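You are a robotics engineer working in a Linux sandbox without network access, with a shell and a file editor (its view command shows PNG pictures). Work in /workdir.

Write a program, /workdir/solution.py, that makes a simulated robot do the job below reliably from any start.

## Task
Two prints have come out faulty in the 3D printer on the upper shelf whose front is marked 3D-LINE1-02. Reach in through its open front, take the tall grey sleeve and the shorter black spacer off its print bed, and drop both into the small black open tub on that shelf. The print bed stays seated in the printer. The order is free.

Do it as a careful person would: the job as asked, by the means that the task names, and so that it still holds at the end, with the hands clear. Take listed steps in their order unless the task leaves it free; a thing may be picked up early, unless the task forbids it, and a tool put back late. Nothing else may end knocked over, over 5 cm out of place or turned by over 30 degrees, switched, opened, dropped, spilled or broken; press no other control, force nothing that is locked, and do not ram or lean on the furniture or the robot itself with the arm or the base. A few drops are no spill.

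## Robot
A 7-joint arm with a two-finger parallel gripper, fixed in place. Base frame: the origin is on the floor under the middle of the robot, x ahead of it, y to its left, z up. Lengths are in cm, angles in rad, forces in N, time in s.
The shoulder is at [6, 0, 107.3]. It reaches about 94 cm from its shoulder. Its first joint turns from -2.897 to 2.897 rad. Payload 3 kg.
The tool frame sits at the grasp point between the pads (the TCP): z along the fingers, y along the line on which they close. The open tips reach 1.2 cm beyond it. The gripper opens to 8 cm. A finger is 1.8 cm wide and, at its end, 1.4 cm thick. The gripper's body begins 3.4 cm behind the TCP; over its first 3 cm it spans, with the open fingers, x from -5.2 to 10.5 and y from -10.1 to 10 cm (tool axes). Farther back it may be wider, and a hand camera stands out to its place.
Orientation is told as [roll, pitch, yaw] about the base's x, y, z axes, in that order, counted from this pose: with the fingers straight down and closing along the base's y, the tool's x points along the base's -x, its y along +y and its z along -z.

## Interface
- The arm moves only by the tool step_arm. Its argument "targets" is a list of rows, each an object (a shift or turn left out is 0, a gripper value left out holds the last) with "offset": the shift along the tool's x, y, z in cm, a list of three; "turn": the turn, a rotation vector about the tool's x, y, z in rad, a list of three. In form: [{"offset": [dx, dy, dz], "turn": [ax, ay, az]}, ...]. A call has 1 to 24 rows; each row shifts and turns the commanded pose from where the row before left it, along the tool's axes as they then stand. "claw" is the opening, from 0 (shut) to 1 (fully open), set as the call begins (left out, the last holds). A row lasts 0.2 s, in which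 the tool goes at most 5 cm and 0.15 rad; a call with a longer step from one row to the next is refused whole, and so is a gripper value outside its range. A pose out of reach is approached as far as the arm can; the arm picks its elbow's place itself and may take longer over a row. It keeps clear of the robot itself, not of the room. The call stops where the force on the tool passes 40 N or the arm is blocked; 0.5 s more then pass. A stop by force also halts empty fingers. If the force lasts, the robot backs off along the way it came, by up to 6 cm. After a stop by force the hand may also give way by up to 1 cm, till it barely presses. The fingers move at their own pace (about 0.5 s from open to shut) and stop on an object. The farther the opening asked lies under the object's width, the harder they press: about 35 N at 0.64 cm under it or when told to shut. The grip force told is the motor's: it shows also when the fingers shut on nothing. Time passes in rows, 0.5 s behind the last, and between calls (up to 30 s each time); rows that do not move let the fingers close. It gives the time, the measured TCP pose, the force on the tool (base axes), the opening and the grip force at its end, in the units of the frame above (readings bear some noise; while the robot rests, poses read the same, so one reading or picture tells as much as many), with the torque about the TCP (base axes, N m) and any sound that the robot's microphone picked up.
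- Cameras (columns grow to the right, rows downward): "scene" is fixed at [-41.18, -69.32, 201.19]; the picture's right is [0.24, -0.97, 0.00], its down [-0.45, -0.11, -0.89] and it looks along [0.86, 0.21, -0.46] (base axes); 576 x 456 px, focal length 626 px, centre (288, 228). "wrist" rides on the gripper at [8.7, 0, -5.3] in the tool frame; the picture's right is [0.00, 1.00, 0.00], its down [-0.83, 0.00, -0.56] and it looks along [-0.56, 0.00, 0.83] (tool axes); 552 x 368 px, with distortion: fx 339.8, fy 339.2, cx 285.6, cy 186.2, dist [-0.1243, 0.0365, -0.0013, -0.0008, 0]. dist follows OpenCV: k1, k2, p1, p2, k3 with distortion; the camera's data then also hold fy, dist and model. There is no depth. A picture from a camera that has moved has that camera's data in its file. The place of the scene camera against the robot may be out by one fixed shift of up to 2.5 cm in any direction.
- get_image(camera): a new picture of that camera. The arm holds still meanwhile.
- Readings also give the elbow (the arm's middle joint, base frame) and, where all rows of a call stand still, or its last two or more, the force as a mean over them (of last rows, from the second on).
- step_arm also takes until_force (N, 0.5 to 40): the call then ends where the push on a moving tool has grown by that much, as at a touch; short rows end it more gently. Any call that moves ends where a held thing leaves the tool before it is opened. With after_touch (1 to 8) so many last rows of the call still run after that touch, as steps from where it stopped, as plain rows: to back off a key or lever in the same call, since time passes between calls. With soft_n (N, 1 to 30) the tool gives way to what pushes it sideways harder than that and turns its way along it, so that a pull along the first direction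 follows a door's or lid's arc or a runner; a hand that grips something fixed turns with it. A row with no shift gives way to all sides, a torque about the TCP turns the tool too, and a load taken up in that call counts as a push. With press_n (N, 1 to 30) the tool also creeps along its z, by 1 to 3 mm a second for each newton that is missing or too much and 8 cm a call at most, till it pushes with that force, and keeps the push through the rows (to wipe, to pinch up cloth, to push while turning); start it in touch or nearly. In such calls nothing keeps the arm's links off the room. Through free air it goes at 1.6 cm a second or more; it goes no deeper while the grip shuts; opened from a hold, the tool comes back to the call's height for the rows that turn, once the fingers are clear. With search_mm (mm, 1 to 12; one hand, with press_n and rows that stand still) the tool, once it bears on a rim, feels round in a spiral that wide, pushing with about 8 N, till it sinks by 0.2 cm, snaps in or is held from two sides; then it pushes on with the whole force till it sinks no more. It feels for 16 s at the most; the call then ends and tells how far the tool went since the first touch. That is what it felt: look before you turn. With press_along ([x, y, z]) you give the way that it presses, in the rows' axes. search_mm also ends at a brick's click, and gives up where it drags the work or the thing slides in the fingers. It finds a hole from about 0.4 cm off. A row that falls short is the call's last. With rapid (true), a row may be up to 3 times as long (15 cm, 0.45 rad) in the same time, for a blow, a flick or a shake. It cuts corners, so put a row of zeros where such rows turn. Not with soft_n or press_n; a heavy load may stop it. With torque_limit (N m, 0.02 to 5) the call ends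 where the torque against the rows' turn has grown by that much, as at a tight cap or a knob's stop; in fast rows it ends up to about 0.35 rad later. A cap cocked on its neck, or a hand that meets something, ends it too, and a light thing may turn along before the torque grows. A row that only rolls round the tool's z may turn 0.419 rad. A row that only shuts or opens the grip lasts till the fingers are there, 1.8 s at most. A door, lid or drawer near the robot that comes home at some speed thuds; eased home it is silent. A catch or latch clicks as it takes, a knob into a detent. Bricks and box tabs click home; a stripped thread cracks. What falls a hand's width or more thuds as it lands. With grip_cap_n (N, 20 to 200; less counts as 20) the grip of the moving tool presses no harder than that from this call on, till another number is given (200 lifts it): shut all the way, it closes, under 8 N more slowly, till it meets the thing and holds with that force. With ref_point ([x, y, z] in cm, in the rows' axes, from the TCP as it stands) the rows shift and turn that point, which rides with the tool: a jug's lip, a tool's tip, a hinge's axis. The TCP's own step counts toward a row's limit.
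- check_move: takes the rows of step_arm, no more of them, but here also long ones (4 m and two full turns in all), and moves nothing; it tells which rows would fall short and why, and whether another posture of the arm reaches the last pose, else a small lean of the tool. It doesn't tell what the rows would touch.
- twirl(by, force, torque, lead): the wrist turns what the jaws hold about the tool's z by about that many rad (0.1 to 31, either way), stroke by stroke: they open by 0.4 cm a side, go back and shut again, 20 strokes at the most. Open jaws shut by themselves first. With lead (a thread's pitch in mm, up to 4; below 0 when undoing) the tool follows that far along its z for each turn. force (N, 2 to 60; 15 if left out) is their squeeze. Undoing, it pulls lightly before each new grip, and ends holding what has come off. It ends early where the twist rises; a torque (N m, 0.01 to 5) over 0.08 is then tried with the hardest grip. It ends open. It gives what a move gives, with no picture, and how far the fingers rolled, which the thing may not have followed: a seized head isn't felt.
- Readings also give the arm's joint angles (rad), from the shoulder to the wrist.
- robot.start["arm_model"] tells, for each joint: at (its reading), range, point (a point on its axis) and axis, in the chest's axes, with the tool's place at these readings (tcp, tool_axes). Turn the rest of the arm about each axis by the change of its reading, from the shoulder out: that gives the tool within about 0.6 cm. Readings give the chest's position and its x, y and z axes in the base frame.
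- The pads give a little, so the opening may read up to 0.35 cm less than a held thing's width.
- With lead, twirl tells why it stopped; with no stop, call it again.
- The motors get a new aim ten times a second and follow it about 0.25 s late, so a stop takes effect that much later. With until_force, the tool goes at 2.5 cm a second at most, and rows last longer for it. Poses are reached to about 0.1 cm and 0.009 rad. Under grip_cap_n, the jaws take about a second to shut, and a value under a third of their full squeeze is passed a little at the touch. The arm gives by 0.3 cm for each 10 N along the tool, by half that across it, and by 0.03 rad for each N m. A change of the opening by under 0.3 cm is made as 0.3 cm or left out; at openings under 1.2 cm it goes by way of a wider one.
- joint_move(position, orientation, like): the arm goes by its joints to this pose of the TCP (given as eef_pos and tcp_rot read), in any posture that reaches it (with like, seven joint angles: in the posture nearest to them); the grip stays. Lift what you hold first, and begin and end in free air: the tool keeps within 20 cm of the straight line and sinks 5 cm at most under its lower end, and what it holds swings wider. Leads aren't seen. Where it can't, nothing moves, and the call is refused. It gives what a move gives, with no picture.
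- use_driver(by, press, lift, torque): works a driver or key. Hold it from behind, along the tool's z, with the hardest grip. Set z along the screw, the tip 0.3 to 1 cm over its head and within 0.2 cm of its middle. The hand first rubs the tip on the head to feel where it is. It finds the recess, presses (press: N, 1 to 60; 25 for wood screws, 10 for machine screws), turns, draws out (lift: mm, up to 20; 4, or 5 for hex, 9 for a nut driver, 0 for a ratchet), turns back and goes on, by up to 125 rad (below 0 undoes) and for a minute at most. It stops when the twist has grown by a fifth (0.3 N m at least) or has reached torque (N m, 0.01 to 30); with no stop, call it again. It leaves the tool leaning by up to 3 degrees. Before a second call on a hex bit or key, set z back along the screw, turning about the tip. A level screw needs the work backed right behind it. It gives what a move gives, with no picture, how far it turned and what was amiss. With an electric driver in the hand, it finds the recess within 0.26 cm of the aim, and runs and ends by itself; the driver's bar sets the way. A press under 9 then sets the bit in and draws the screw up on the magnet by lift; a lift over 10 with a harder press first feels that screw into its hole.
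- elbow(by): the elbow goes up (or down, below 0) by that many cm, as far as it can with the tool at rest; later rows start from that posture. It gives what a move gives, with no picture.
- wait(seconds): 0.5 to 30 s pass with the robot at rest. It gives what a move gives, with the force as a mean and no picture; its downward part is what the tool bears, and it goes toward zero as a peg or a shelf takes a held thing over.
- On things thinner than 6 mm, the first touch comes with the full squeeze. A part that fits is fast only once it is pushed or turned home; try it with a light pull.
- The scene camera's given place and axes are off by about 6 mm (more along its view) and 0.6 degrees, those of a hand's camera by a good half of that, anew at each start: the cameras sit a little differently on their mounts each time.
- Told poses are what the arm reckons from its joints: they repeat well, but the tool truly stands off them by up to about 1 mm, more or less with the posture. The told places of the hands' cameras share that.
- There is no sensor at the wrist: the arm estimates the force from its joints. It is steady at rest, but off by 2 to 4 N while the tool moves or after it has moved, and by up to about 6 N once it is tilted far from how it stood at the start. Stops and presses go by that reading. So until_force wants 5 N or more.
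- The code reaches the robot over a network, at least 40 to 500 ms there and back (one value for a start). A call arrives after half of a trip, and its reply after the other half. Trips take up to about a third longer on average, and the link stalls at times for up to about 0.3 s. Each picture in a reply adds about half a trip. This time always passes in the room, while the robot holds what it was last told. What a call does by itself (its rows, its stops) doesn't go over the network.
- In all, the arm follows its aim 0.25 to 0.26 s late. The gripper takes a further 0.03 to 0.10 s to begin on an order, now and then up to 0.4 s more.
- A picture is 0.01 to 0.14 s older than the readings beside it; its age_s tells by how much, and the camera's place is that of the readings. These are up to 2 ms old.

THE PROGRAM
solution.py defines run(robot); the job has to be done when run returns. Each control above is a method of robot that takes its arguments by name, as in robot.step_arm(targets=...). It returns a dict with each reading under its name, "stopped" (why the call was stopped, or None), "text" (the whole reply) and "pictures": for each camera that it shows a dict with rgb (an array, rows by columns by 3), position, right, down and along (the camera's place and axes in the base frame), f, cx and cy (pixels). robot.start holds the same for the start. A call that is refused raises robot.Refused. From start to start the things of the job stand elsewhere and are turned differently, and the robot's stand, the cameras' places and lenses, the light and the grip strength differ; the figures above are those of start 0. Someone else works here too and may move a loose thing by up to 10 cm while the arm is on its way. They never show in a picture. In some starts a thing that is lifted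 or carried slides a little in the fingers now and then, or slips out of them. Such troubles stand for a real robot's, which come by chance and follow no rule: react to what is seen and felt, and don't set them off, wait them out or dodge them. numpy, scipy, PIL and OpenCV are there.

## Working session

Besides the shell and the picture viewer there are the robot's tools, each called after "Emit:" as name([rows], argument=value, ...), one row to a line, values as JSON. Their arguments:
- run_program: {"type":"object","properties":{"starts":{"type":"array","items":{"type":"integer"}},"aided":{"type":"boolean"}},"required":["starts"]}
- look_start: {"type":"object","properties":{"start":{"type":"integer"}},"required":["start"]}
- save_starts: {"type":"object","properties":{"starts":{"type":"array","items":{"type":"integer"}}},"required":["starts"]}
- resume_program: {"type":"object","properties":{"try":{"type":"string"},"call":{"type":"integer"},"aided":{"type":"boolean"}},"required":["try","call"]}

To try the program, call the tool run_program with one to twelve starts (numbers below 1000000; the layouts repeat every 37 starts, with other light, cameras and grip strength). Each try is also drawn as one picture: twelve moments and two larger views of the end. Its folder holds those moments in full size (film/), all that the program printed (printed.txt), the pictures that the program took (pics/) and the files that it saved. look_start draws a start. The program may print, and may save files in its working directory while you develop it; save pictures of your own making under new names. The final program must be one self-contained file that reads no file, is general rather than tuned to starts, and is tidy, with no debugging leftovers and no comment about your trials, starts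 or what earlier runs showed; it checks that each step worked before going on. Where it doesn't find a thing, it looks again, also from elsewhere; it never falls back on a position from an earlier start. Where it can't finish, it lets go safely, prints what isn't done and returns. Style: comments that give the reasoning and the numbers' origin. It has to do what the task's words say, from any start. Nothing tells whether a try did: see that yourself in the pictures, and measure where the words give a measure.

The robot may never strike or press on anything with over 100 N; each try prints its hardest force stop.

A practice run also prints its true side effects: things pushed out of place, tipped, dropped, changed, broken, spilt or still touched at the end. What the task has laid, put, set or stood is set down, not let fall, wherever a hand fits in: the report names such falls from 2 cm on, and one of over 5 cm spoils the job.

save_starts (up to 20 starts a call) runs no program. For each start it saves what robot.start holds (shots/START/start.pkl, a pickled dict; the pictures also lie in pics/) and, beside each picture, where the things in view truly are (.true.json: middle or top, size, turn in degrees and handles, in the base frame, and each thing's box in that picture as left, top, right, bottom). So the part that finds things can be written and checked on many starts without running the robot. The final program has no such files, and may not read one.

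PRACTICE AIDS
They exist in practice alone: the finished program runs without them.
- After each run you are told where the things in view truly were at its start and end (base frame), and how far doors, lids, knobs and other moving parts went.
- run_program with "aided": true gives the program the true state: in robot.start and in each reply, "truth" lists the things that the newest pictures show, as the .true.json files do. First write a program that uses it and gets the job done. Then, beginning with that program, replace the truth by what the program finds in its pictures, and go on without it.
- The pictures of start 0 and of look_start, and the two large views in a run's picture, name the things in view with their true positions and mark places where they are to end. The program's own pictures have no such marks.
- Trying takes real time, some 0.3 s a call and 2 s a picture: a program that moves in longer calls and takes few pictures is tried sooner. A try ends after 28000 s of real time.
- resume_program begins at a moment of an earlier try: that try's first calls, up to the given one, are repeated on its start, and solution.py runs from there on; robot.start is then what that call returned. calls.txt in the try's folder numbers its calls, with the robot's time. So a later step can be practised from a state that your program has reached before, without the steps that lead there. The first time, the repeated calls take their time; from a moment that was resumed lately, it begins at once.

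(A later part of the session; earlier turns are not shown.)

```bash
cd /workdir && ls && cat mk.sh && wc -l src/*.py && cat src/00_head.py src/10_arm.py src/20_move.py
```

```text
cal.py
cands.pkl
core.py
data.py
dev.py
dev_fall.py
devlog.py
dry.py
dryq
dump.py
est.pkl
exp2.py
exp3.py
feas.py
feas2.py
job0.py
kin.py
label.npy
log.pkl
logsheet.py
mk.sh
mk0.sh
mounts.pkl
p.txt
p1.txt
p2.txt
pics
plan1.py
plan_test.py
reg.pkl
rows.pkl
runs
sheet.py
shots
solution.py
src
src_bak1
start0
summ.py
t1.py
t10.py
t11.py
t12.py
t13.py
t14.py
t15.py
t16.py
t17.py
t2.py
t20.py
t21.py
t22.py
t23.py
t24.py
t25.py
t26.py
t27.py
t28.py
t29.py
t3.py
t30.py
t31.py
t32.py
t33.py
t4.py
t40.py
t41.py
t42.py
t43.py
t44.py
t45.py
t46.py
t47.py
t48.py
t5.py
t50.py
t51.py
t6.py
t7.py
t8.py
t9.py
tab.py
tubs.pkl
view
why.py
cat src/[0-4]*.py > core.py; cat core.py src/50_job.py $@ > solution.py
    8 src/00_head.py
  243 src/10_arm.py
  219 src/20_move.py
  179 src/30_see.py
  105 src/32_printer.py
  216 src/34_things.py
  132 src/40_plan.py
  332 src/50_job.py
 1434 total
from collections import namedtuple

import cv2
import numpy as np
from scipy import ndimage
from scipy.optimize import least_squares
from scipy.spatial.transform import Rotation

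# ---------------------------------------------------------------------------------------------
# Poses (4 x 4 matrices, cm)
# ---------------------------------------------------------------------------------------------

UP = np.array([0.0, 0.0, 1.0])
FINGERS_DOWN = np.diag([-1.0, 1.0, -1.0])  # the tool's axes where tcp_rot reads zero


def pose(position=(0, 0, 0), axes=np.eye(3)):
    matrix = np.zeros(np.broadcast_shapes(np.shape(position)[:-1], axes.shape[:-2]) + (4, 4))
    matrix[..., :3, :3], matrix[..., :3, 3], matrix[..., 3, 3] = axes, position, 1
    return matrix


def turned(axis, degrees):
    return Rotation.from_euler(axis, degrees, degrees=True).as_matrix()


def moved(matrix, shift):
    return pose(matrix[..., :3, 3] + shift, matrix[..., :3, :3])


def place(matrix, points):
    points = np.asarray(points, float)
    shift = matrix[..., None, :3, 3] if points.ndim > 1 else matrix[..., :3, 3]
    return points @ matrix[..., :3, :3].swapaxes(-1, -2) + shift


def hand(position, yaw, pitch, roll=0.0):
    """Tool poses with the camera on top: yaw turns left, pitch dips the fingers (degrees)."""
    level = np.array([[0.0, 0.0, 1.0], [0.0, -1.0, 0.0], [1.0, 0.0, 0.0]])
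    angles = np.stack(np.broadcast_arrays(yaw, pitch, roll), -1)
    return pose(position, turned("ZYX", angles) @ level)


def between(a, b, count):
    """So many poses on the straight way from a to b, b included; a and b may be arrays."""
    a, b = np.broadcast_arrays(a, b)
    share = np.arange(1, count + 1)[:, None] / count
    rest = (a[..., :3, :3].swapaxes(-1, -2) @ b[..., :3, :3]).reshape(-1, 3, 3)
    twists = share * Rotation.from_matrix(rest).as_rotvec()[:, None]
    turns = Rotation.from_rotvec(twists.reshape(-1, 3)).as_matrix()
    a, b = a[..., None, :, :], b[..., None, :, :]
    return pose(a[..., :3, 3] + share * (b - a)[..., :3, 3],
                a[..., :3, :3] @ turns.reshape(a.shape[:-3] + (count, 3, 3)))


def apart(a, b):
    """Distance (cm) and angle (rad) between two poses."""
    return (np.linalg.norm(b[:3, 3] - a[:3, 3]),
            Rotation.from_matrix(a[:3, :3].T @ b[:3, :3]).magnitude())


def chain(stops, counts):
    """Paths along straight lines through the stops, with so many poses on each leg."""
    stops = np.broadcast_arrays(*stops)
    return np.concatenate([between(*leg) for leg in zip(stops, stops[1:], counts)], -3)


def line(stops, step=2.0):
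    """One path through the stops, in steps of at most that many cm and 0.04 rad for each cm."""
    legs = [apart(a, b) for a, b in zip(stops, stops[1:])]
    return chain(stops, [int(max(way, angle / 0.04) / step) + 1 for way, angle in legs])


def evolve(merit, mean, spread, rounds=8, size=120):
    """Cross-entropy search: the parameters with the highest merit, and that merit."""
    random = np.random.default_rng(0)
    mean, spread = np.array(mean, float), np.diag(np.square(spread, dtype=float))
    best = mean
    for _ in range(rounds):
        trials = random.multivariate_normal(mean, spread, size, method="eigh")
        trials[0], trials[1] = best, mean
        merits = merit(trials)
        elite = trials[np.argsort(-merits)[:size // 8]]
        spread = 0.5 * spread + 0.5 * (elite - mean).T @ (elite - mean) / len(elite)
        best, mean = elite[0], elite.mean(0)
    return best, merits.max()


# ---------------------------------------------------------------------------------------------
# The arm: a Franka Panda. Nothing keeps it off the room, so every move is played through first.
# ---------------------------------------------------------------------------------------------

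SHOULDER = (6.0, 0.0, 107.3)
# The maker's link table (a, alpha, d), and how this robot's readings map to its joint angles.
LINKS = [(0, 0, 0), (0, -90, 0), (0, 90, 31.6), (8.25, 90, 0), (-8.25, -90, 38.4), (0, 90, 0),
         (8.8, 90, 0)]
JOINT_SIGN = np.array([1, 1, 1, -1, 1, -1, 1.0])
JOINT_ZERO = np.array([0, 0, 0, 0, 0, np.pi, np.pi / 4])
FLANGE_TO_TOOL = pose((0, 0, 20.7), turned("z", 135))
ELBOW, WRIST, TOOL = 3, 5, 7  # places in the list of frames: seven links, then the tool
# The elbow is straight at 0.47 rad and the wrist at 0; rows can't be followed through there.
MOST_STRETCHED = 0.6, 0.15

# Balls that cover the links: frame, centre, radius, and the gap that each is to keep. The
# elbow's place is foreseen less well than the hand's, so it keeps the widest gap.
ARM_BALLS = [(frame, *ball, gap) for frame, gap, balls in [
    (1, 3.5, [(0, 0, 7.5, 6), (0, -12, 0, 6), (0, -17, 0, 6)]),
    (2, 3.5, [(0, 0, -9, 6), (8.25, 7, 0, 5.6), (8.25, 2, 0, 5.7), (4, 3, -3, 5.7)]),
    (3, 3.5, [(0, 0, 2, 5.7), (0, 0, 7.2, 5.6), (-8.25, 8, 0, 6), (-4, 3, 3, 5.7)]),
    (4, 3.0, [(0, 0, -22, 5.8), (0, 4.5, -18, 4.5), (0, 7.5, -14, 3.7)]),
    (4, 2.0, [(0, 8.5, -10, 3.7), (0, 9, -6, 3.9), (0, 3.5, 0, 5.3), (0, 8.3, 0, 5.2)]),
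    (5, 1.5, [(0, 0, 1.5, 5.3), (4.4, 1, 1, 5)]),
    (5, 0.8, [(8.8, 5.2, 0, 4.2), (8.8, 1.5, 0, 4.8), (8.8, -2.5, 0, 4.8)]),
    (TOOL, 1.0, [(0, 0, -12.8, 4.7), (2, -6, -12.4, 2.8), (-2, -6, -12.4, 2.8)]),
] for ball in balls]
# The gripper's body as the data sheet gives it (y to 10.1, x from -5.2), and the camera.
ARM_BALLS += [(TOOL, 0, y, z, radius, 0.7) for y in (-7.2, -4.8, -2.4, 0, 2.4, 4.8, 7.2)
              for z, radius in ((-5.3, 2.3), (-7.9, 3.0))]
ARM_BALLS += [(TOOL, side * x, y, z, 1.0, 0.7) for side in (-1, 1) for y in (-9.2, 9.2)
              for x, z in ((1.0, -4.3), (1.2, -6), (1.4, -7.7), (1.5, -9.2))]
ARM_BALLS += [(TOOL, -3.2, 0, -5.4, 2.15, 0.3), (TOOL, 8.9, 0, -6, 2.4, 1.0),
              (TOOL, 5.3, 0, -7.8, 1.8, 1.0)]


def finger_balls(opening):
    """Balls (x, y, z, radius) round the fingers at this opening, in the tool's frame."""
    return [(0, side * (opening / 2 + out), z, radius) for side in (-1, 1)
            for out, z, radius in ((0.7, 0.3, 1.1), (1.0, -1.3, 1.2), (1.4, -2.7, 1.3))]


def link_frames(joints):
    """Frames of the links and the tool in the base frame, for any array of postures."""
    angles = np.asarray(joints) * JOINT_SIGN + JOINT_ZERO
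    frames, frame = [], pose(SHOULDER)
    for k, (a, alpha, d) in enumerate(LINKS):
        spin = np.zeros(angles.shape[:-1] + (4, 4))
        spin[..., 0, 0] = spin[..., 1, 1] = np.cos(angles[..., k])
        spin[..., 1, 0] = np.sin(angles[..., k])
        spin[..., 0, 1] = -spin[..., 1, 0]
        spin[..., 2, 2] = spin[..., 3, 3] = 1
        spin[..., 2, 3] = d
        frame = frame @ pose((a, 0, 0), turned("x", alpha)) @ spin
        frames.append(frame)
    return np.stack(frames + [frame @ FLANGE_TO_TOOL], axis=-3)


def pose_error(frames, goal):
    """Jacobian and the way from the tool to the goal; 30 cm weigh as much as one radian."""
    tool = frames[..., TOOL, :, :]
    axes = frames[..., :TOOL, :3, 2] * JOINT_SIGN[:, None]
    levers = tool[..., None, :3, 3] - frames[..., :TOOL, :3, 3]
    jacobian = np.concatenate([np.cross(axes, levers) / 30, axes], -1).swapaxes(-1, -2)
    twist = 0.5 * np.cross(tool[..., :3, :3], goal[..., :3, :3], axis=-2).sum(-1)
    return jacobian, np.concatenate([(goal[..., :3, 3] - tool[..., :3, 3]) / 30, twist], -1)


def replay(joints, paths):
    """Postures along each of the tool's paths, and by how much (cm) each pose is missed.

    step_arm takes the least joint motion for each row, which is what the pseudo-inverse gives.
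    """
    joints = np.array(np.broadcast_to(joints, (len(paths), 7)))
    postures, misses = [], []
    frames = link_frames(joints)
    for goal in paths.swapaxes(0, 1):
        for share in (0.5, 1.0, 1.0):
            jacobian, error = pose_error(frames, goal)
            square = jacobian @ jacobian.swapaxes(1, 2) + 1e-3 * np.eye(6)
            change = (jacobian.swapaxes(1, 2) @ np.linalg.solve(square, error[..., None]))[..., 0]
            joints = joints + np.clip(share * change, -0.3, 0.3)
            frames = link_frames(joints)
        postures.append(joints)
        misses.append(30 * np.linalg.norm(pose_error(frames, goal)[1], axis=-1))
    return np.stack(postures, 1), np.stack(misses, 1)


def swing_elbow(joints, rise):
    """Postures while the elbow rises by that many cm (or sinks) and the tool rests."""
    postures, first = [joints], link_frames(joints)
    for _ in range(30):
        frames = link_frames(joints)
        jacobian, error = pose_error(frames, first[TOOL])
        idle = np.linalg.svd(jacobian)[2][-1]  # the joint motion that doesn't move the tool
        slope = (link_frames(joints + 0.01 * idle) - frames)[ELBOW, 2, 3] / 0.01
        rest = rise - (frames - first)[ELBOW, 2, 3]
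        if abs(slope) < 1 or abs(rest) < 0.1:
            break
        joints = joints + idle * np.clip(rest / slope, -0.1, 0.1) + np.linalg.pinv(jacobian) @ error
        postures.append(joints)
    return np.array(postures)


def box(u, v, z):
    """An upright box as (pose, half sizes), from its three ranges."""
    ranges = np.array([u, v, z], float)
    return pose(ranges.mean(1)), np.ptp(ranges, axis=1) / 2


def plank(v, a, b, depth):
    """A box whose front edge runs from a to b, both (u, z), and which reaches depth behind it."""
    (u0, z0), (u1, z1) = a, b
    axes = turned("y", np.degrees(np.arctan2(u1 - u0, z1 - z0)))
    centre = np.array([(u0 + u1) / 2, np.mean(v), (z0 + z1) / 2]) + axes[:, 0] * depth / 2
    return pose(centre, axes), np.array([depth, np.ptp(v), np.hypot(u1 - u0, z1 - z0)]) / 2


def gaps(points, boxes):
    """Distance from each point to the nearest of the boxes; below zero inside of one."""
    nearest = np.full(points.shape[:-1], np.inf)
    for frame, half in boxes:
        out = np.abs((points - frame[:3, 3]) @ frame[:3, :3]) - half
        x, y, z = np.moveaxis(out, -1, 0)
        outside = np.sqrt(np.maximum(x, 0) ** 2 + np.maximum(y, 0) ** 2 + np.maximum(z, 0) ** 2)
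        nearest = np.minimum(nearest, outside + np.minimum(np.maximum(np.maximum(x, y), z), 0))
    return nearest


# The robot's own mast with its head, in the base frame.
MAST = [box((-20.5, -14.5), (14.5, 20.5), (70, 165)), box((-24, -7), (10.5, 25), (154, 167))]

# ---------------------------------------------------------------------------------------------
# The furniture in the printer's frame: the origin is on the floor under the middle of the bed,
# u points into the printer, v to the left, z up. Sizes are measured with the hand camera.
# ---------------------------------------------------------------------------------------------

SHELF_Z, DECK_Z, BED_Z, ROOF_Z = 138.9, 144.7, 148.5, 175.5
FRONT_U, SIDE_V = -16.5, 29.2

FURNITURE = [
    box((-27, 40), (-49.3, 250), (130.5, SHELF_Z)),          # shelf with its front beam
    box((-27, 40), (-49.3, 250), (0, 92)),                   # what stands on the shelf below
    box((-26.5, -21.3), (-49.3, -42.5), (0, 250)),           # the rack's upright
    box((-33, -26), (-50, -46), (125, 135)),                 # hook on it
    box((-22, 40), (-47, -44), (138, 143.5)),                # level brace
    plank((-47.2, -44.2), (-22.2, 141), (12.4, 190), 2.6),   # slanted brace
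    box((-300, 40), (-90, -50), (0, 250)),                   # lamp, wall and the next rack
    box((-97, -74), (41, 62), (0, 100)),                     # post in the aisle
    box((-19, 30), (42, 70), (SHELF_Z, 175)),                # dry box
    box((-21, -18), (35, 38), (SHELF_Z, 143)),               # spare part on the shelf
    box((FRONT_U, 16.5), (-SIDE_V, SIDE_V), (SHELF_Z, DECK_Z)),
    box((-17.4, -16), (22.5, 25), (140, 143.5)),             # power switch
    box((-17, -16), (-25.8, -18.6), (140.6, 142.8)),         # start key and bed-down key
    box((-8, 8), (-17.5, 17.5), (DECK_Z, BED_Z)),
    box((-9.8, 9), (-13, 13), (DECK_Z, 148)),                # the bed's carrier
    box((-1.2, 1.2), (-19, 19), (DECK_Z, 148.4)),
    box((8.5, 16.5), (-SIDE_V, SIDE_V), (DECK_Z, ROOF_Z)),   # back wall with the bed's lift
    box((FRONT_U, 16.5), (-SIDE_V, SIDE_V), (168.3, ROOF_Z)),
    box((-10.7, -8.8), (-21.5, 21.5), (167.4, 169)),         # light bar under the roof
    box((-3.7, 3.7), (16.4, 24.6), (165.3, 169)),            # parked print head
] + [plank(v, *edge) for v in ((-SIDE_V, -27.9), (27.9, SIDE_V))  # side walls: slant and foot
     for edge in (((-3, 149.7), (2, 168.5), 12), ((-11, DECK_Z), (-3, 149.7), 5))]


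class Trouble(Exception):
    """A step did not work out; the text tells what was seen or felt."""


class NoWay(Trouble):
    """No move for a step leaves the arm room enough; nothing has moved."""


# A family of moves. For an array of trials, moves(trials) gives the poses that each passes, what
# it is worth, and a margin (cm) that must stay over zero. The search begins at the wish.
Family = namedtuple("Family", "moves wish spread opening")
Move = namedtuple("Move", "stops opening merit least")


def shortfall(slack, room):
    return np.square(np.maximum(room - slack, 0)).sum(-1)


class Arm:
    """Moves the robot, with all poses given in the printer's frame."""

    def __init__(self, robot):
        self.robot = robot
        self.reading = robot.start
        self.limits = np.array(robot.start["arm_model"]["range"], float)
        self.limits[ELBOW, 0], self.limits[WRIST, 0] = MOST_STRETCHED
        self.printer = np.eye(4)  # the printer's frame in the base frame
        self.opening = 8.0        # of the jaws, cm
        self.load = []            # balls (x, y, z, radius) round what the jaws hold
        self.things = []          # boxes round the loose things
        self.care = 1.0           # the share of their gaps that the arm's balls keep

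    @property
    def joints(self):
        return np.array(self.reading["joint angles"], float)

    @property
    def tool_in_base(self):
        axes = Rotation.from_euler("xyz", self.reading["tcp_rot"]).as_matrix() @ FINGERS_DOWN
        return pose(self.reading["eef_pos"], axes)

    @property
    def tool(self):
        return np.linalg.inv(self.printer) @ self.tool_in_base

    def bearing(self, point):
        """Direction from the shoulder to a point, in degrees."""
        u, v = np.subtract(point[:2], place(np.linalg.inv(self.printer), SHOULDER)[:2])
        return np.degrees(np.arctan2(v, u))

    def slack(self, postures, opening=None):
        """Room to spare (cm) in these postures; a joint near its stop counts as lack of room."""
        jaws = finger_balls(opening or self.opening) + self.load
        balls, frames = np.array(ARM_BALLS + [(TOOL, *ball, 0.1) for ball in jaws]), link_frames(postures)
        centres = np.concatenate([place(frames[..., k, :, :], balls[balls[:, 0] == k, 1:4])
                                  for k in range(TOOL + 1)], -2)
        found = np.minimum(gaps(centres, MAST), gaps(place(np.linalg.inv(self.printer), centres),
                                                     FURNITURE + self.things))
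        to_stop = np.minimum(postures - self.limits[:, 0], self.limits[:, 1] - postures).min(-1)
        return np.minimum((found - balls[:, 4] - self.care * balls[:, 5]).min(-1), 25 * (to_stop - 0.04))

    def foresee(self, paths, joints=None, opening=None):
        """Room to spare at each pose of each path, and the postures along them."""
        postures, misses = replay(self.joints if joints is None else joints, self.printer @ paths)
        return np.minimum(self.slack(postures, opening), 8 - 30 * misses), postures

    def elbow_places(self):
        """The present posture, then others that the elbow can swing to, each with its rise (cm)."""
        yield 0, self.joints
        needed = min(self.slack(self.joints), 0.5) - 0.2
        for wish in (4, -4, 9, -9):
            swing = swing_elbow(self.joints, wish)
            rise = np.diff(link_frames(swing[[0, -1]])[:, ELBOW, 2, 3])[0]
            if abs(rise) > abs(wish) - 3.5 and self.slack(swing).min() > needed:
                yield float(rise), swing[-1]

    def command(self, **order):
        self.reading = self.robot.step_arm(**order)

    def follow(self, stops, step=2.0, guard=None):
        """Go straight through the stops. With a guard (N), go slowly and halt at such a push."""
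        path = line([self.tool, *stops], step) if len(stops) else []
        for first in range(0, len(path), 24):
            poses = np.concatenate([self.tool[None], path[first:first + 24]])
            rows = [{"offset": change[:3, 3].tolist(),
                     "turn": Rotation.from_matrix(change[:3, :3]).as_rotvec().tolist()}
                    for change in np.linalg.inv(poses[:-1]) @ poses[1:]]
            self.command(targets=rows, **({"until_force": guard} if guard else {}))
            way, angle = apart(self.tool, poses[-1])
            if self.reading["stopped"] or way > 0.8 or angle > 0.05:
                raise Trouble(f"the move ended early ({self.reading['stopped'] or 'fell short'})")

    def set_jaws(self, opening):
        """Open or shut the jaws; the still rows outlast their half second and the order's delay."""
        self.command(targets=[{}] * 4, claw=opening / 8)
        self.opening = max(opening, self.reading["grip_width"])

    def best_move(self, family, joints, room):
        """The family's best move. How its first stop is reached is left to route()."""
        def judge(trials):
            stops, value, margin = family.moves(trials)
            paths = chain([self.tool, *stops], [5] + [3] * (len(stops) - 1))
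            spare = self.foresee(paths, joints, family.opening)[0][:, 4:]
            lack = shortfall(spare, room) + 30 * shortfall(spare, 0) + 100 * np.minimum(margin, 0) ** 2
            return value - lack, np.minimum(spare.min(1), margin)

        best = evolve(lambda trials: judge(trials)[0], family.wish, family.spread, size=96)[0][None]
        stops = [stop[0] for stop in family.moves(best)[0]]
        return Move(stops, family.opening, *np.ravel(judge(best)))

    def choose(self, families, room, purpose):
        """The best move of all the families, with that much room (cm) to spare if it can be had.

        If none is clear, other places of the elbow are tried, and last of all narrower gaps.
        """
        for self.care in (1.0, 0.4):
            for _, joints in self.elbow_places():
                moves = [self.best_move(family, joints, room) for family in families]
                moves = [move for move in moves if move.least > -0.1]
                if moves:
                    return max(moves, key=lambda move: move.merit)
        raise NoWay(f"the arm has no room to {purpose}")

    def route(self, stops, joints, room):
        """Two more stops that lead to the first of the given ones, and the least room on the way.

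        They lie on the straight line if that leaves the room (cm) to spare, else they are shifted
        and turned till it does. Near its ends a way can't have more room than the ends have.
        """
        start, goal = self.tool, stops[0]
        thirds = between(start, goal, 3)[:2]
        way, angle = apart(start, goal)
        counts = [int(np.clip(max(way / 4.5, angle / 0.25), 1, 9)) + 1] * 3 + [3] * (len(stops) - 1)

        def vias(changes):
            changes = changes.reshape(-1, 2, 6).swapaxes(0, 1)
            return [pose(third[:3, 3] + change[:, :3],
                         Rotation.from_rotvec(change[:, 3:] / 25).as_matrix() @ third[:3, :3])
                    for third, change in zip(thirds, changes)]

        def slack(changes):
            return self.foresee(chain([start, *vias(changes), *stops], counts), joints)[0]

        def merit(changes):
            spare = slack(changes)
            return (-shortfall(spare, wanted) - 10 * shortfall(spare, np.minimum(wanted, 0))
                    - 0.004 * np.square(changes).sum(1))

        best, steps = np.zeros((1, 12)), 3 * counts[0]
        straight, share = slack(best)[0], np.arange(1, steps + 1) / steps
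        wanted = np.clip(straight, 0, room)
        wanted[:steps] = np.minimum(room, np.minimum(
            self.slack(joints) + 0.25 * way * share, wanted[steps - 1] + 0.25 * way * (1 - share)))
        if (wanted - straight).max() > 0.2:
            best = evolve(merit, best[0], np.full(12, 2.5))[0][None]
        return [via[0] for via in vias(best)], (slack(best) - np.minimum(wanted, 0)).min()

    def go(self, stops, room=1.5, step=2.0):
        """Go to the first stop, in a posture from which the others can follow.

        If no way is clear from the present posture, the elbow is raised or lowered first.
        """
        for rise, joints in self.elbow_places():
            vias, least = self.route(stops, joints, room)
            if least > -0.3 and rise:
                self.reading = self.robot.elbow(by=rise)
                vias, least = self.route(stops, self.joints, room)
            if least > -0.3:
                return self.follow(vias + stops[:1], step)
        raise NoWay("there is no clear way for the arm")

    def unfold(self):
        """Go from any posture to a pose that overlooks the printer, with the camera on top.

        The hand has to roll by half a turn, so the way is drawn in joint space: a straight line
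        with three sine waves laid over each joint. The printer's place is known only to about
        4 cm so far, so that much room is sought. The way also decides where the elbow stays,
        so a round trip to the bed and the tub counts toward its merit.
        """
        start, to_printer = self.joints, np.linalg.inv(self.printer)
        share = np.arange(1, 37)[:, None] / 36
        waves = np.sin(np.pi * share * [1, 2, 3]) / [1, 2, 3]
        trip = [hand((-21, 4, 154), self.bearing((0, 4)) / 2, 25),
                hand((-8, 8, 153), self.bearing((0, 8)) / 2, 28),
                hand((-15, -20, 153), -40, 28), hand((-13, -35, 151), -55, 28)]

        def paths(trials):
            u, yaw, pitch = np.clip(trials[:, :3], (-34, -35, 8), (-25, 35, 25)).T
            goals = hand(np.c_[u, (u + 10) * np.tan(np.radians(yaw)), 153 + 0.3 * pitch], yaw, pitch)
            # Elbow up, facing the goal, and the last joint half a turn round, as its range allows.
            ahead = place(self.printer @ goals, (0, 0, -12)) - SHOULDER
            ends = np.tile([0, -0.8, 0, 2.0, 0, 1.2, -3.0], (len(trials), 1))
            ends[:, 0] = np.arctan2(ahead[:, 1], ahead[:, 0])
            ends = replay(ends, between(link_frames(ends)[:, TOOL], self.printer @ goals, 10))[0]
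            postures = start + share * (ends[:, -1:] - start) + waves @ trials[:, 3:].reshape(-1, 3, 7)
            return to_printer @ link_frames(postures)[:, :, TOOL]

        def merit(trials):
            way = paths(trials)
            slack, postures = self.foresee(np.hstack([way, chain([way[:, -1]] + trip, [2, 2, 4, 2])]))
            # Long steps could jump an obstacle, and lack of room is the worse the longer it lasts.
            steps = np.diff(postures[:, :len(share)], axis=1, prepend=np.tile(start, (len(way), 1, 1)))
            steps = np.linalg.norm(steps, axis=-1)
            lack = np.square(np.maximum(4.5 - slack[:, :len(share)], 0))
            return -((lack * (0.3 + 3 * steps)).sum(1) + 7 * shortfall(slack, 1.0) + 30 * np.square(steps).sum(1))

        # A hand that starts under the shelf has to swing out sideways first, by the first joint.
        for swing in (0, 1.5, -1.5, 0.8, 2.2):
            mean = np.r_[-29, self.bearing((0, 0)) / 2, 15, np.zeros(21)]
            mean[3::7] = swing * np.array([0.6, 1, 1])
            best = evolve(merit, mean, np.r_[3, 12, 5, np.full(21, 0.35)], rounds=16, size=160)[0]
            way = paths(best[None])[0]
            slack = self.foresee(line([self.tool, *way], 3.0)[None])[0][0]
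            # The start itself may be tight; from there the room has to grow.
            if (slack > np.minimum(self.slack(start) - 1 + 0.2 * np.arange(len(slack)), 0)).all():
                return self.follow(way, step=3.0)
        raise NoWay("there is no clear way to the printer's front")
```

```bash
cd /workdir && cat src/30_see.py src/32_printer.py
```

```text
# ---------------------------------------------------------------------------------------------
# Seeing: the known outlines of a thing are laid over a picture and moved till they meet its edges
# ---------------------------------------------------------------------------------------------

def strokes(corners, spacing=1.0, closed=False):
    """Edge samples along a polygon. A sample is a pair of points close together on the edge."""
    corners = np.array(list(corners) + list(corners[:1] if closed else []), float)
    samples = []
    for a, b in zip(corners, corners[1:]):
        length = np.linalg.norm(b - a)
        count = max(int(length / spacing), 1)
        points = a + (np.arange(count)[:, None] + 0.5) / count * (b - a)
        samples.append(np.stack([points, points + 0.01 * (b - a) / length], 1))
    return np.concatenate(samples)


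def ring(radius, z, count=16):
    angles = 2 * np.pi * np.arange(count)[:, None] / count + (0, 0.01)
    return np.stack([radius * np.cos(angles), radius * np.sin(angles), z + 0 * angles], -1)


def oblong(u, v, z, chamfer=0.0, spacing=1.0):
    """Edge samples of a level rectangle's sides, short of the corners by the chamfer."""
    sides = [[(end, v[0] + chamfer, z), (end, v[1] - chamfer, z)] for end in u]
    sides += [[(u[0] + chamfer, end, z), (u[1] - chamfer, end, z)] for end in v]
    return np.concatenate([strokes(side, spacing) for side in sides])


def laid(frames, samples):
    """Edge samples as they lie in each of the frames."""
    points = place(frames, samples.reshape(-1, 3))
    return points.reshape(points.shape[:-2] + samples.shape)


def flat_pose(x, y, z, yaw):
    x, y, z, yaw = np.broadcast_arrays(x, y, z, yaw)
    return pose(np.stack([x, y, z], -1), Rotation.from_rotvec(np.radians(yaw)[..., None] * UP).as_matrix())


def grid(*axes):
    return np.stack(np.meshgrid(*axes, indexing="ij"), -1).reshape(-1, len(axes))


def as_pairs(pixels):
    return np.c_[pixels.real, pixels.imag].astype(np.float32)


class Picture:
    """A picture with its camera's data and its edges. Pixels are complex: column + i * row."""

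    def __init__(self, data, stand=None):
        self.stand = stand  # the tool's pose in the base frame, for a picture of the hand camera
        self.camera = pose(data["position"], np.array([data["right"], data["down"], data["along"]]).T)
        self.lens = (data["f"], data.get("fy", data["f"]), data["cx"], data["cy"])
        self.distortion = data.get("dist", (0, 0, 0, 0, 0))
        self.rgb = np.asarray(data["rgb"], np.float32)
        self.grey = self.rgb.mean(2)
        self.free = np.ones(self.rgb.shape[:2], np.float32)
        # The root lifts the dark tub; blue less red tells the grey sleeve from the beige bed.
        root = np.sqrt(cv2.GaussianBlur(self.rgb, (0, 0), 1.2) + 4)
        planes = np.stack([root.mean(2), root[..., 2] - root[..., 0]])
        down, right = np.gradient(planes, axis=(1, 2))
        # Squaring the gradient doubles its angle, so that both signs of contrast count alike.
        squares = np.square(right + 1j * down).sum(0)
        self.edges = (squares / np.median(np.abs(squares))).astype(np.complex64)
        self.fields = {}
        self.brighter = self.bluer = self.compared = None  # see compare()

    def project(self, points):
        x, y, z = np.moveaxis((points - self.camera[:3, 3]) @ self.camera[:3, :3], -1, 0)
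        x, y = x / np.maximum(z, 0.01), y / np.maximum(z, 0.01)
        k1, k2, p1, p2, k3 = self.distortion
        fx, fy, cx, cy = self.lens
        r2 = x * x + y * y
        radial = 1 + r2 * (k1 + r2 * (k2 + r2 * k3))
        return (cx + fx * (x * radial + 2 * p1 * x * y + p2 * (r2 + 2 * x * x))
                + 1j * (cy + fy * (y * radial + 2 * p2 * x * y + p1 * (r2 + 2 * y * y))))

    def hide(self, centre, radius):
        """Leave out what a ball covers in the picture."""
        middle, edge = self.project(np.array([centre, centre - radius * self.camera[:3, 1]]))
        cv2.circle(self.free, (int(middle.real), int(middle.imag)), int(abs(edge - middle)) + 4, 0, -1)
        self.fields = {}

    def compare(self, earlier):
        """Note where this picture is brighter and bluer than an earlier one from the same stand."""
        def tones(picture):  # logarithms, so that differences stand for ratios
            red, green, blue = np.moveaxis(np.log(cv2.GaussianBlur(picture.rgb, (0, 0), 1.5) + 8), 2, 0)
            return np.dstack([(red + green + blue) / 3, blue - red])

        points = place(self.camera, grid([-15, 0, 15], [-10, 0, 10], [28]))
        warp = cv2.findHomography(*(as_pairs(picture.project(points)) for picture in (earlier, self)))[0]
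        old, free = (cv2.warpPerspective(image, warp, self.free.shape[::-1])
                     for image in (tones(earlier), earlier.free))
        new = tones(self)
        new -= np.median(new - old, (0, 1))  # exposure and colour cast may have changed
        near = np.ones((7, 7))               # the stands differ by up to 3 pixels' worth
        change = new - np.clip(new, cv2.erode(old, near), cv2.dilate(old, near))
        self.brighter, self.bluer = np.moveaxis(change, 2, 0)
        self.compared = cv2.erode(free * (self.grey < 225), near) * self.free > 0.99  # glare tells nothing

    def trace(self, samples):
        """Pixels of edge samples and the unit normals of the edge there."""
        pixels = self.project(samples)
        tangents = pixels[..., 1] - pixels[..., 0]
        return pixels[..., 0], 1j * np.exp(1j * np.angle(tangents))

    def read(self, image, pixels):
        """Values of an image at the pixels, zero outside of it."""
        rows, columns = np.rint(pixels.imag), np.rint(pixels.real)
        inside = (rows >= 0) & (rows < image.shape[0]) & (columns >= 0) & (columns < image.shape[1])
        return inside * image[np.where(inside, rows, 0).astype(int), np.where(inside, columns, 0).astype(int)]

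    def sample(self, image, pixels):
        """The same between the pixels' middles."""
        return ndimage.map_coordinates(image, [pixels.imag, pixels.real], order=1)

    def support(self, samples, blur):
        """For each sample, from -1 to 1: is there an edge of its direction within blur pixels?"""
        if blur not in self.fields:
            field = self.free * self.edges / (np.abs(self.edges) + 8)
            self.fields[blur] = ndimage.gaussian_filter(field, blur) - ndimage.gaussian_filter(field, 3 * blur + 3)
        pixels, normals = self.trace(samples)
        return (self.read(self.fields[blur], pixels) * np.conj(normals) ** 2).real

    def meet(self, samples, reach):
        """The edge that each sample meets within reach (pixels): pixel, normal and strength."""
        pixels, normals = self.trace(samples)
        offsets = np.arange(-reach - 3, reach + 3.1, 0.25)
        across = pixels[:, None] + offsets * normals[:, None]
        edges = self.sample(self.edges, across)
        # Smoothing by 1.5 pixels merges the two sides of a thin line into its middle.
        strength = ndimage.gaussian_filter1d((edges * np.conj(normals[:, None]) ** 2).real, 6)
        peaks = (strength == ndimage.maximum_filter1d(strength, 5)) & (np.abs(offsets) <= reach)
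        strength = np.maximum(strength, 0) * peaks
        best = np.argmax(np.log1p(strength) * np.exp(-0.5 * (offsets / reach) ** 2), 1)
        rows = np.arange(len(pixels))
        return across[rows, best], normals, strength[rows, best] * self.read(self.free, pixels)


def fit(pictures, outline, guess, spread, reaches):
    """Parameters that lay outline(parameters, picture) on the edges of all the pictures.

    The spread tells how far each may be from its guess. Also gives the share of the
    outline that ends up on an edge.
    """
    guess = found = np.array(guess, float)
    for reach in reaches:
        matches = [picture.meet(outline(found, picture), reach) for picture in pictures]
        # Grain alone gives edges of strength 1 or so; clear ones weigh fully.
        weights = np.concatenate([np.clip((strength - 1) / 6, 0, 1) for _, _, strength in matches])

        def misses(parameters):
            return np.concatenate([
                ((picture.project(outline(parameters, picture)[:, 0]) - pixels) / normals).real
                for picture, (pixels, normals, _) in zip(pictures, matches)])

        for _ in range(3):
            trust = np.sqrt(weights / (1 + (4 * misses(found) / reach) ** 2))
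            found = least_squares(lambda x: np.r_[trust * misses(x) / 2, (x - guess) / spread],
                                  found, method="lm", x_scale=spread).x
    return found, (weights * (np.abs(misses(found)) < 0.8 * reaches[-1])).mean()


def best_fit(results):
    """Of several pairs (what was found, the share that fits), the one that fits best."""
    return max(results, key=lambda result: result[1])


def best_of(trials, score, count=1, apart=0):
    """The trials with the highest scores, each differing from the others by more than apart."""
    scores = np.concatenate([score(trials[k:k + 2000]) for k in range(0, len(trials), 2000)])
    best = []
    for _ in range(count):
        best.append(trials[np.argmax(scores)])
        scores[(np.abs(trials - best[-1]) <= apart).all(1)] = -np.inf
    return best


def mirrored(corners):
    return np.concatenate([strokes(np.multiply(corners, (1, side, 1))) for side in (-1, 1)])


# The printer's outlines: the bed, the display's lit field, the base's front and the side walls.
BODY_EDGES = np.concatenate([
    oblong((-8, 8), (-17.45, 17.45), BED_Z, chamfer=1.5),
    oblong((-15.35, -11.05), (-5.05, 5.05), 144.85, chamfer=0.2, spacing=0.5),
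    mirrored([(FRONT_U, 0, 139.45), (FRONT_U, 27.7, 139.45)]),
    mirrored([(FRONT_U, 0, 144.65), (FRONT_U, 27.7, 144.65)]),
    mirrored([(-15, SIDE_V, 144.7), (-11, SIDE_V, 144.6), (-2.8, SIDE_V, 149.5), (2.3, SIDE_V, 168.5)])])
# The grid printed on the bed has 7 by 3 fields.
GRID_EDGES = np.concatenate(
    [strokes([(-4.6, v, BED_Z), (6.4, v, BED_Z)]) for v in np.linspace(-13.9, 13.9, 8)]
    + [strokes([(u, -13.9, BED_Z), (u, 13.9, BED_Z)]) for u in np.linspace(-4.6, 6.4, 4)])
# The roof with the round badge on its front.
ROOF_EDGES = np.concatenate([
    oblong((FRONT_U, 16.5), (-SIDE_V, SIDE_V), ROOF_Z, chamfer=1.5),
    mirrored([(FRONT_U, 0, 168.5), (FRONT_U, 27.7, 168.5), (FRONT_U, 27.7, ROOF_Z)]),
    mirrored([(-15, SIDE_V, 168.5), (2, SIDE_V, 168.5)]),
    laid(pose((FRONT_U, 0, 172), turned("y", 90)), ring(2.0, 0))])


# The marking 3D-LINE1-02 on the base's front: where each sign begins (v), and its strokes in mm.
SIGNS = [
    (14.07, [(0, 25), (5, 30), (14, 30), (19, 26), (17, 18), (9, 16), (18, 13), (20, 7), (16, 0), (6, 0), (0, 6)]),
    (11.0, [(0, 0), (0, 30), (13, 30), (22, 26), (25, 16), (22, 5), (13, 0), (0, 0)]),
    (7.8, [(0, 11), (11, 11)]),
    (5.8, [(0, 31), (0, 0), (19, 0)]),
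    (3.0, [(0, 31), (0, -1)]),
    (1.67, [(0, -1), (0, 31), (23, 0), (23, 31)]),
    (-1.9, [(23, 30), (0, 30), (0, 0), (24, 0)]), (-1.9, [(0, 16), (22, 16)]),
    (-5.03, [(1, 25), (11, 30), (11, 0)]), (-5.03, [(0, 0), (20, 0)]),
    (-7.6, [(0, 11), (11, 11)]),
    (-9.4, [(10, 31), (2, 27), (0, 15), (2, 3), (10, -1), (17, 3), (19, 15), (17, 27), (10, 31)]),
    (-12.17, [(0, 25), (4, 30), (13, 31), (18, 25), (16, 18), (4, 8), (0, 0), (20, 0)])]
MARKING = [strokes([(FRONT_U, v - x / 10, 140.43 + y / 10) for x, y in corners], 0.4) for v, corners in SIGNS]


def read_marking(picture, printer):
    """Shares of the marking's strokes that are darker than both sides: of all, and of the last 2."""
    samples = np.concatenate(MARKING)
    aside = 55 * np.cross(samples[:, 1] - samples[:, 0], (1, 0, 0))  # 0.55 cm, clear of the ink
    shifts = grid([0], *2 * [np.arange(-0.9, 1, 0.15)])[:, None]
    left, middle, right = (picture.sample(picture.grey, picture.project(place(printer, points + shifts)))
                           for points in (samples[:, 0] + aside, samples[:, 0], samples[:, 0] - aside))
    inked = (middle > 0) & (middle < 0.9 * np.minimum(left, right))
    inked = inked[inked.sum(1).argmax()]
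    return inked.mean(), inked[-len(MARKING[-1]):].mean()


def find_printer(picture):
    """The printer's frame as the scene camera sees it, and its lead over the next best place."""
    edges = np.concatenate([BODY_EDGES, ROOF_EDGES])
    # Anywhere within the arm's reach, with its open front toward the robot. The height is free
    # because the camera's given place may be out by 3 cm.
    trials = grid(np.arange(-20, 111, 2.5), np.arange(-100, 101, 2.5), [-1.5, 1.5], np.arange(-36, 37, 4.0))
    offsets = trials[:, :2] - SHOULDER[:2]
    trials[:, 3] += np.degrees(np.arctan2(offsets[:, 1], offsets[:, 0]))
    trials = trials[np.abs(np.linalg.norm(offsets, axis=1) - 65) < 30]

    def score(trials, blur=6):
        return picture.support(laid(flat_pose(*trials.T), edges[::4]), blur).mean(1)

    guesses = [evolve(lambda trials: score(trials, 3), guess, (2, 2, 1.5, 2), rounds=6)
               for guess in best_of(trials, score, 30, (5, 5, 5, 8))]
    results = []
    for guess, _ in sorted(guesses, key=lambda guess: -guess[1])[:12]:
        found, share = fit([picture], lambda x, _: laid(flat_pose(*x), edges), guess, (3, 3, 3, 3), (6, 3))
        results.append((found, share + read_marking(picture, flat_pose(*found))[0]))
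    best, match = best_fit(results)
    rival = max([0.5] + [match for found, match in results if np.linalg.norm(found - best) > 10])
    return flat_pose(*best[:2], 0, best[3]), match - rival


def nudge(parameters):
    """A small change of pose from three shifts (cm) and three turns (degrees)."""
    return pose(parameters[:3], Rotation.from_rotvec(np.radians(parameters[3:])).as_matrix())


def register(pictures, search):
    """Where the hand camera's pictures show the printer, and how the camera sits on its mount.

    Both are given as changes to what the pictures' camera poses assume. The printer is sought
    that many cm around. Also gives the share of the outline in view that fits.
    """
    edges = np.concatenate([BODY_EDGES, GRID_EDGES])

    def score(trials, blur):
        return sum(picture.support(laid(flat_pose(*trials.T), edges[::3]), blur).mean(1) for picture in pictures)

    def outline(x, picture):
        mount = picture.camera @ np.linalg.inv(nudge(x[3:])) @ np.linalg.inv(picture.camera)
        return laid(mount @ flat_pose(x[0], x[1], 0, x[2]), edges)

    steps = np.arange(-search, search + 0.1, 0.5)
    guesses = best_of(grid(steps, steps, [0], steps[::2]), lambda trials: score(trials, 4), 3, 1.5)
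    # The mount is out by about 0.35 cm and 0.35 degrees.
    spread = np.r_[2, 2, 2, np.full(6, 0.35)]
    found, share = best_fit(fit(pictures, outline, np.r_[u, v, yaw, np.zeros(6)], spread, (10, 5, 2.5))
                            for u, v, _, yaw in guesses)
    in_view = np.mean([picture.read(picture.free, picture.project(edges[:, 0])) for picture in pictures])
    return flat_pose(*found[:2], 0, found[2]), nudge(found[3:]), share / max(in_view, 0.1)
```

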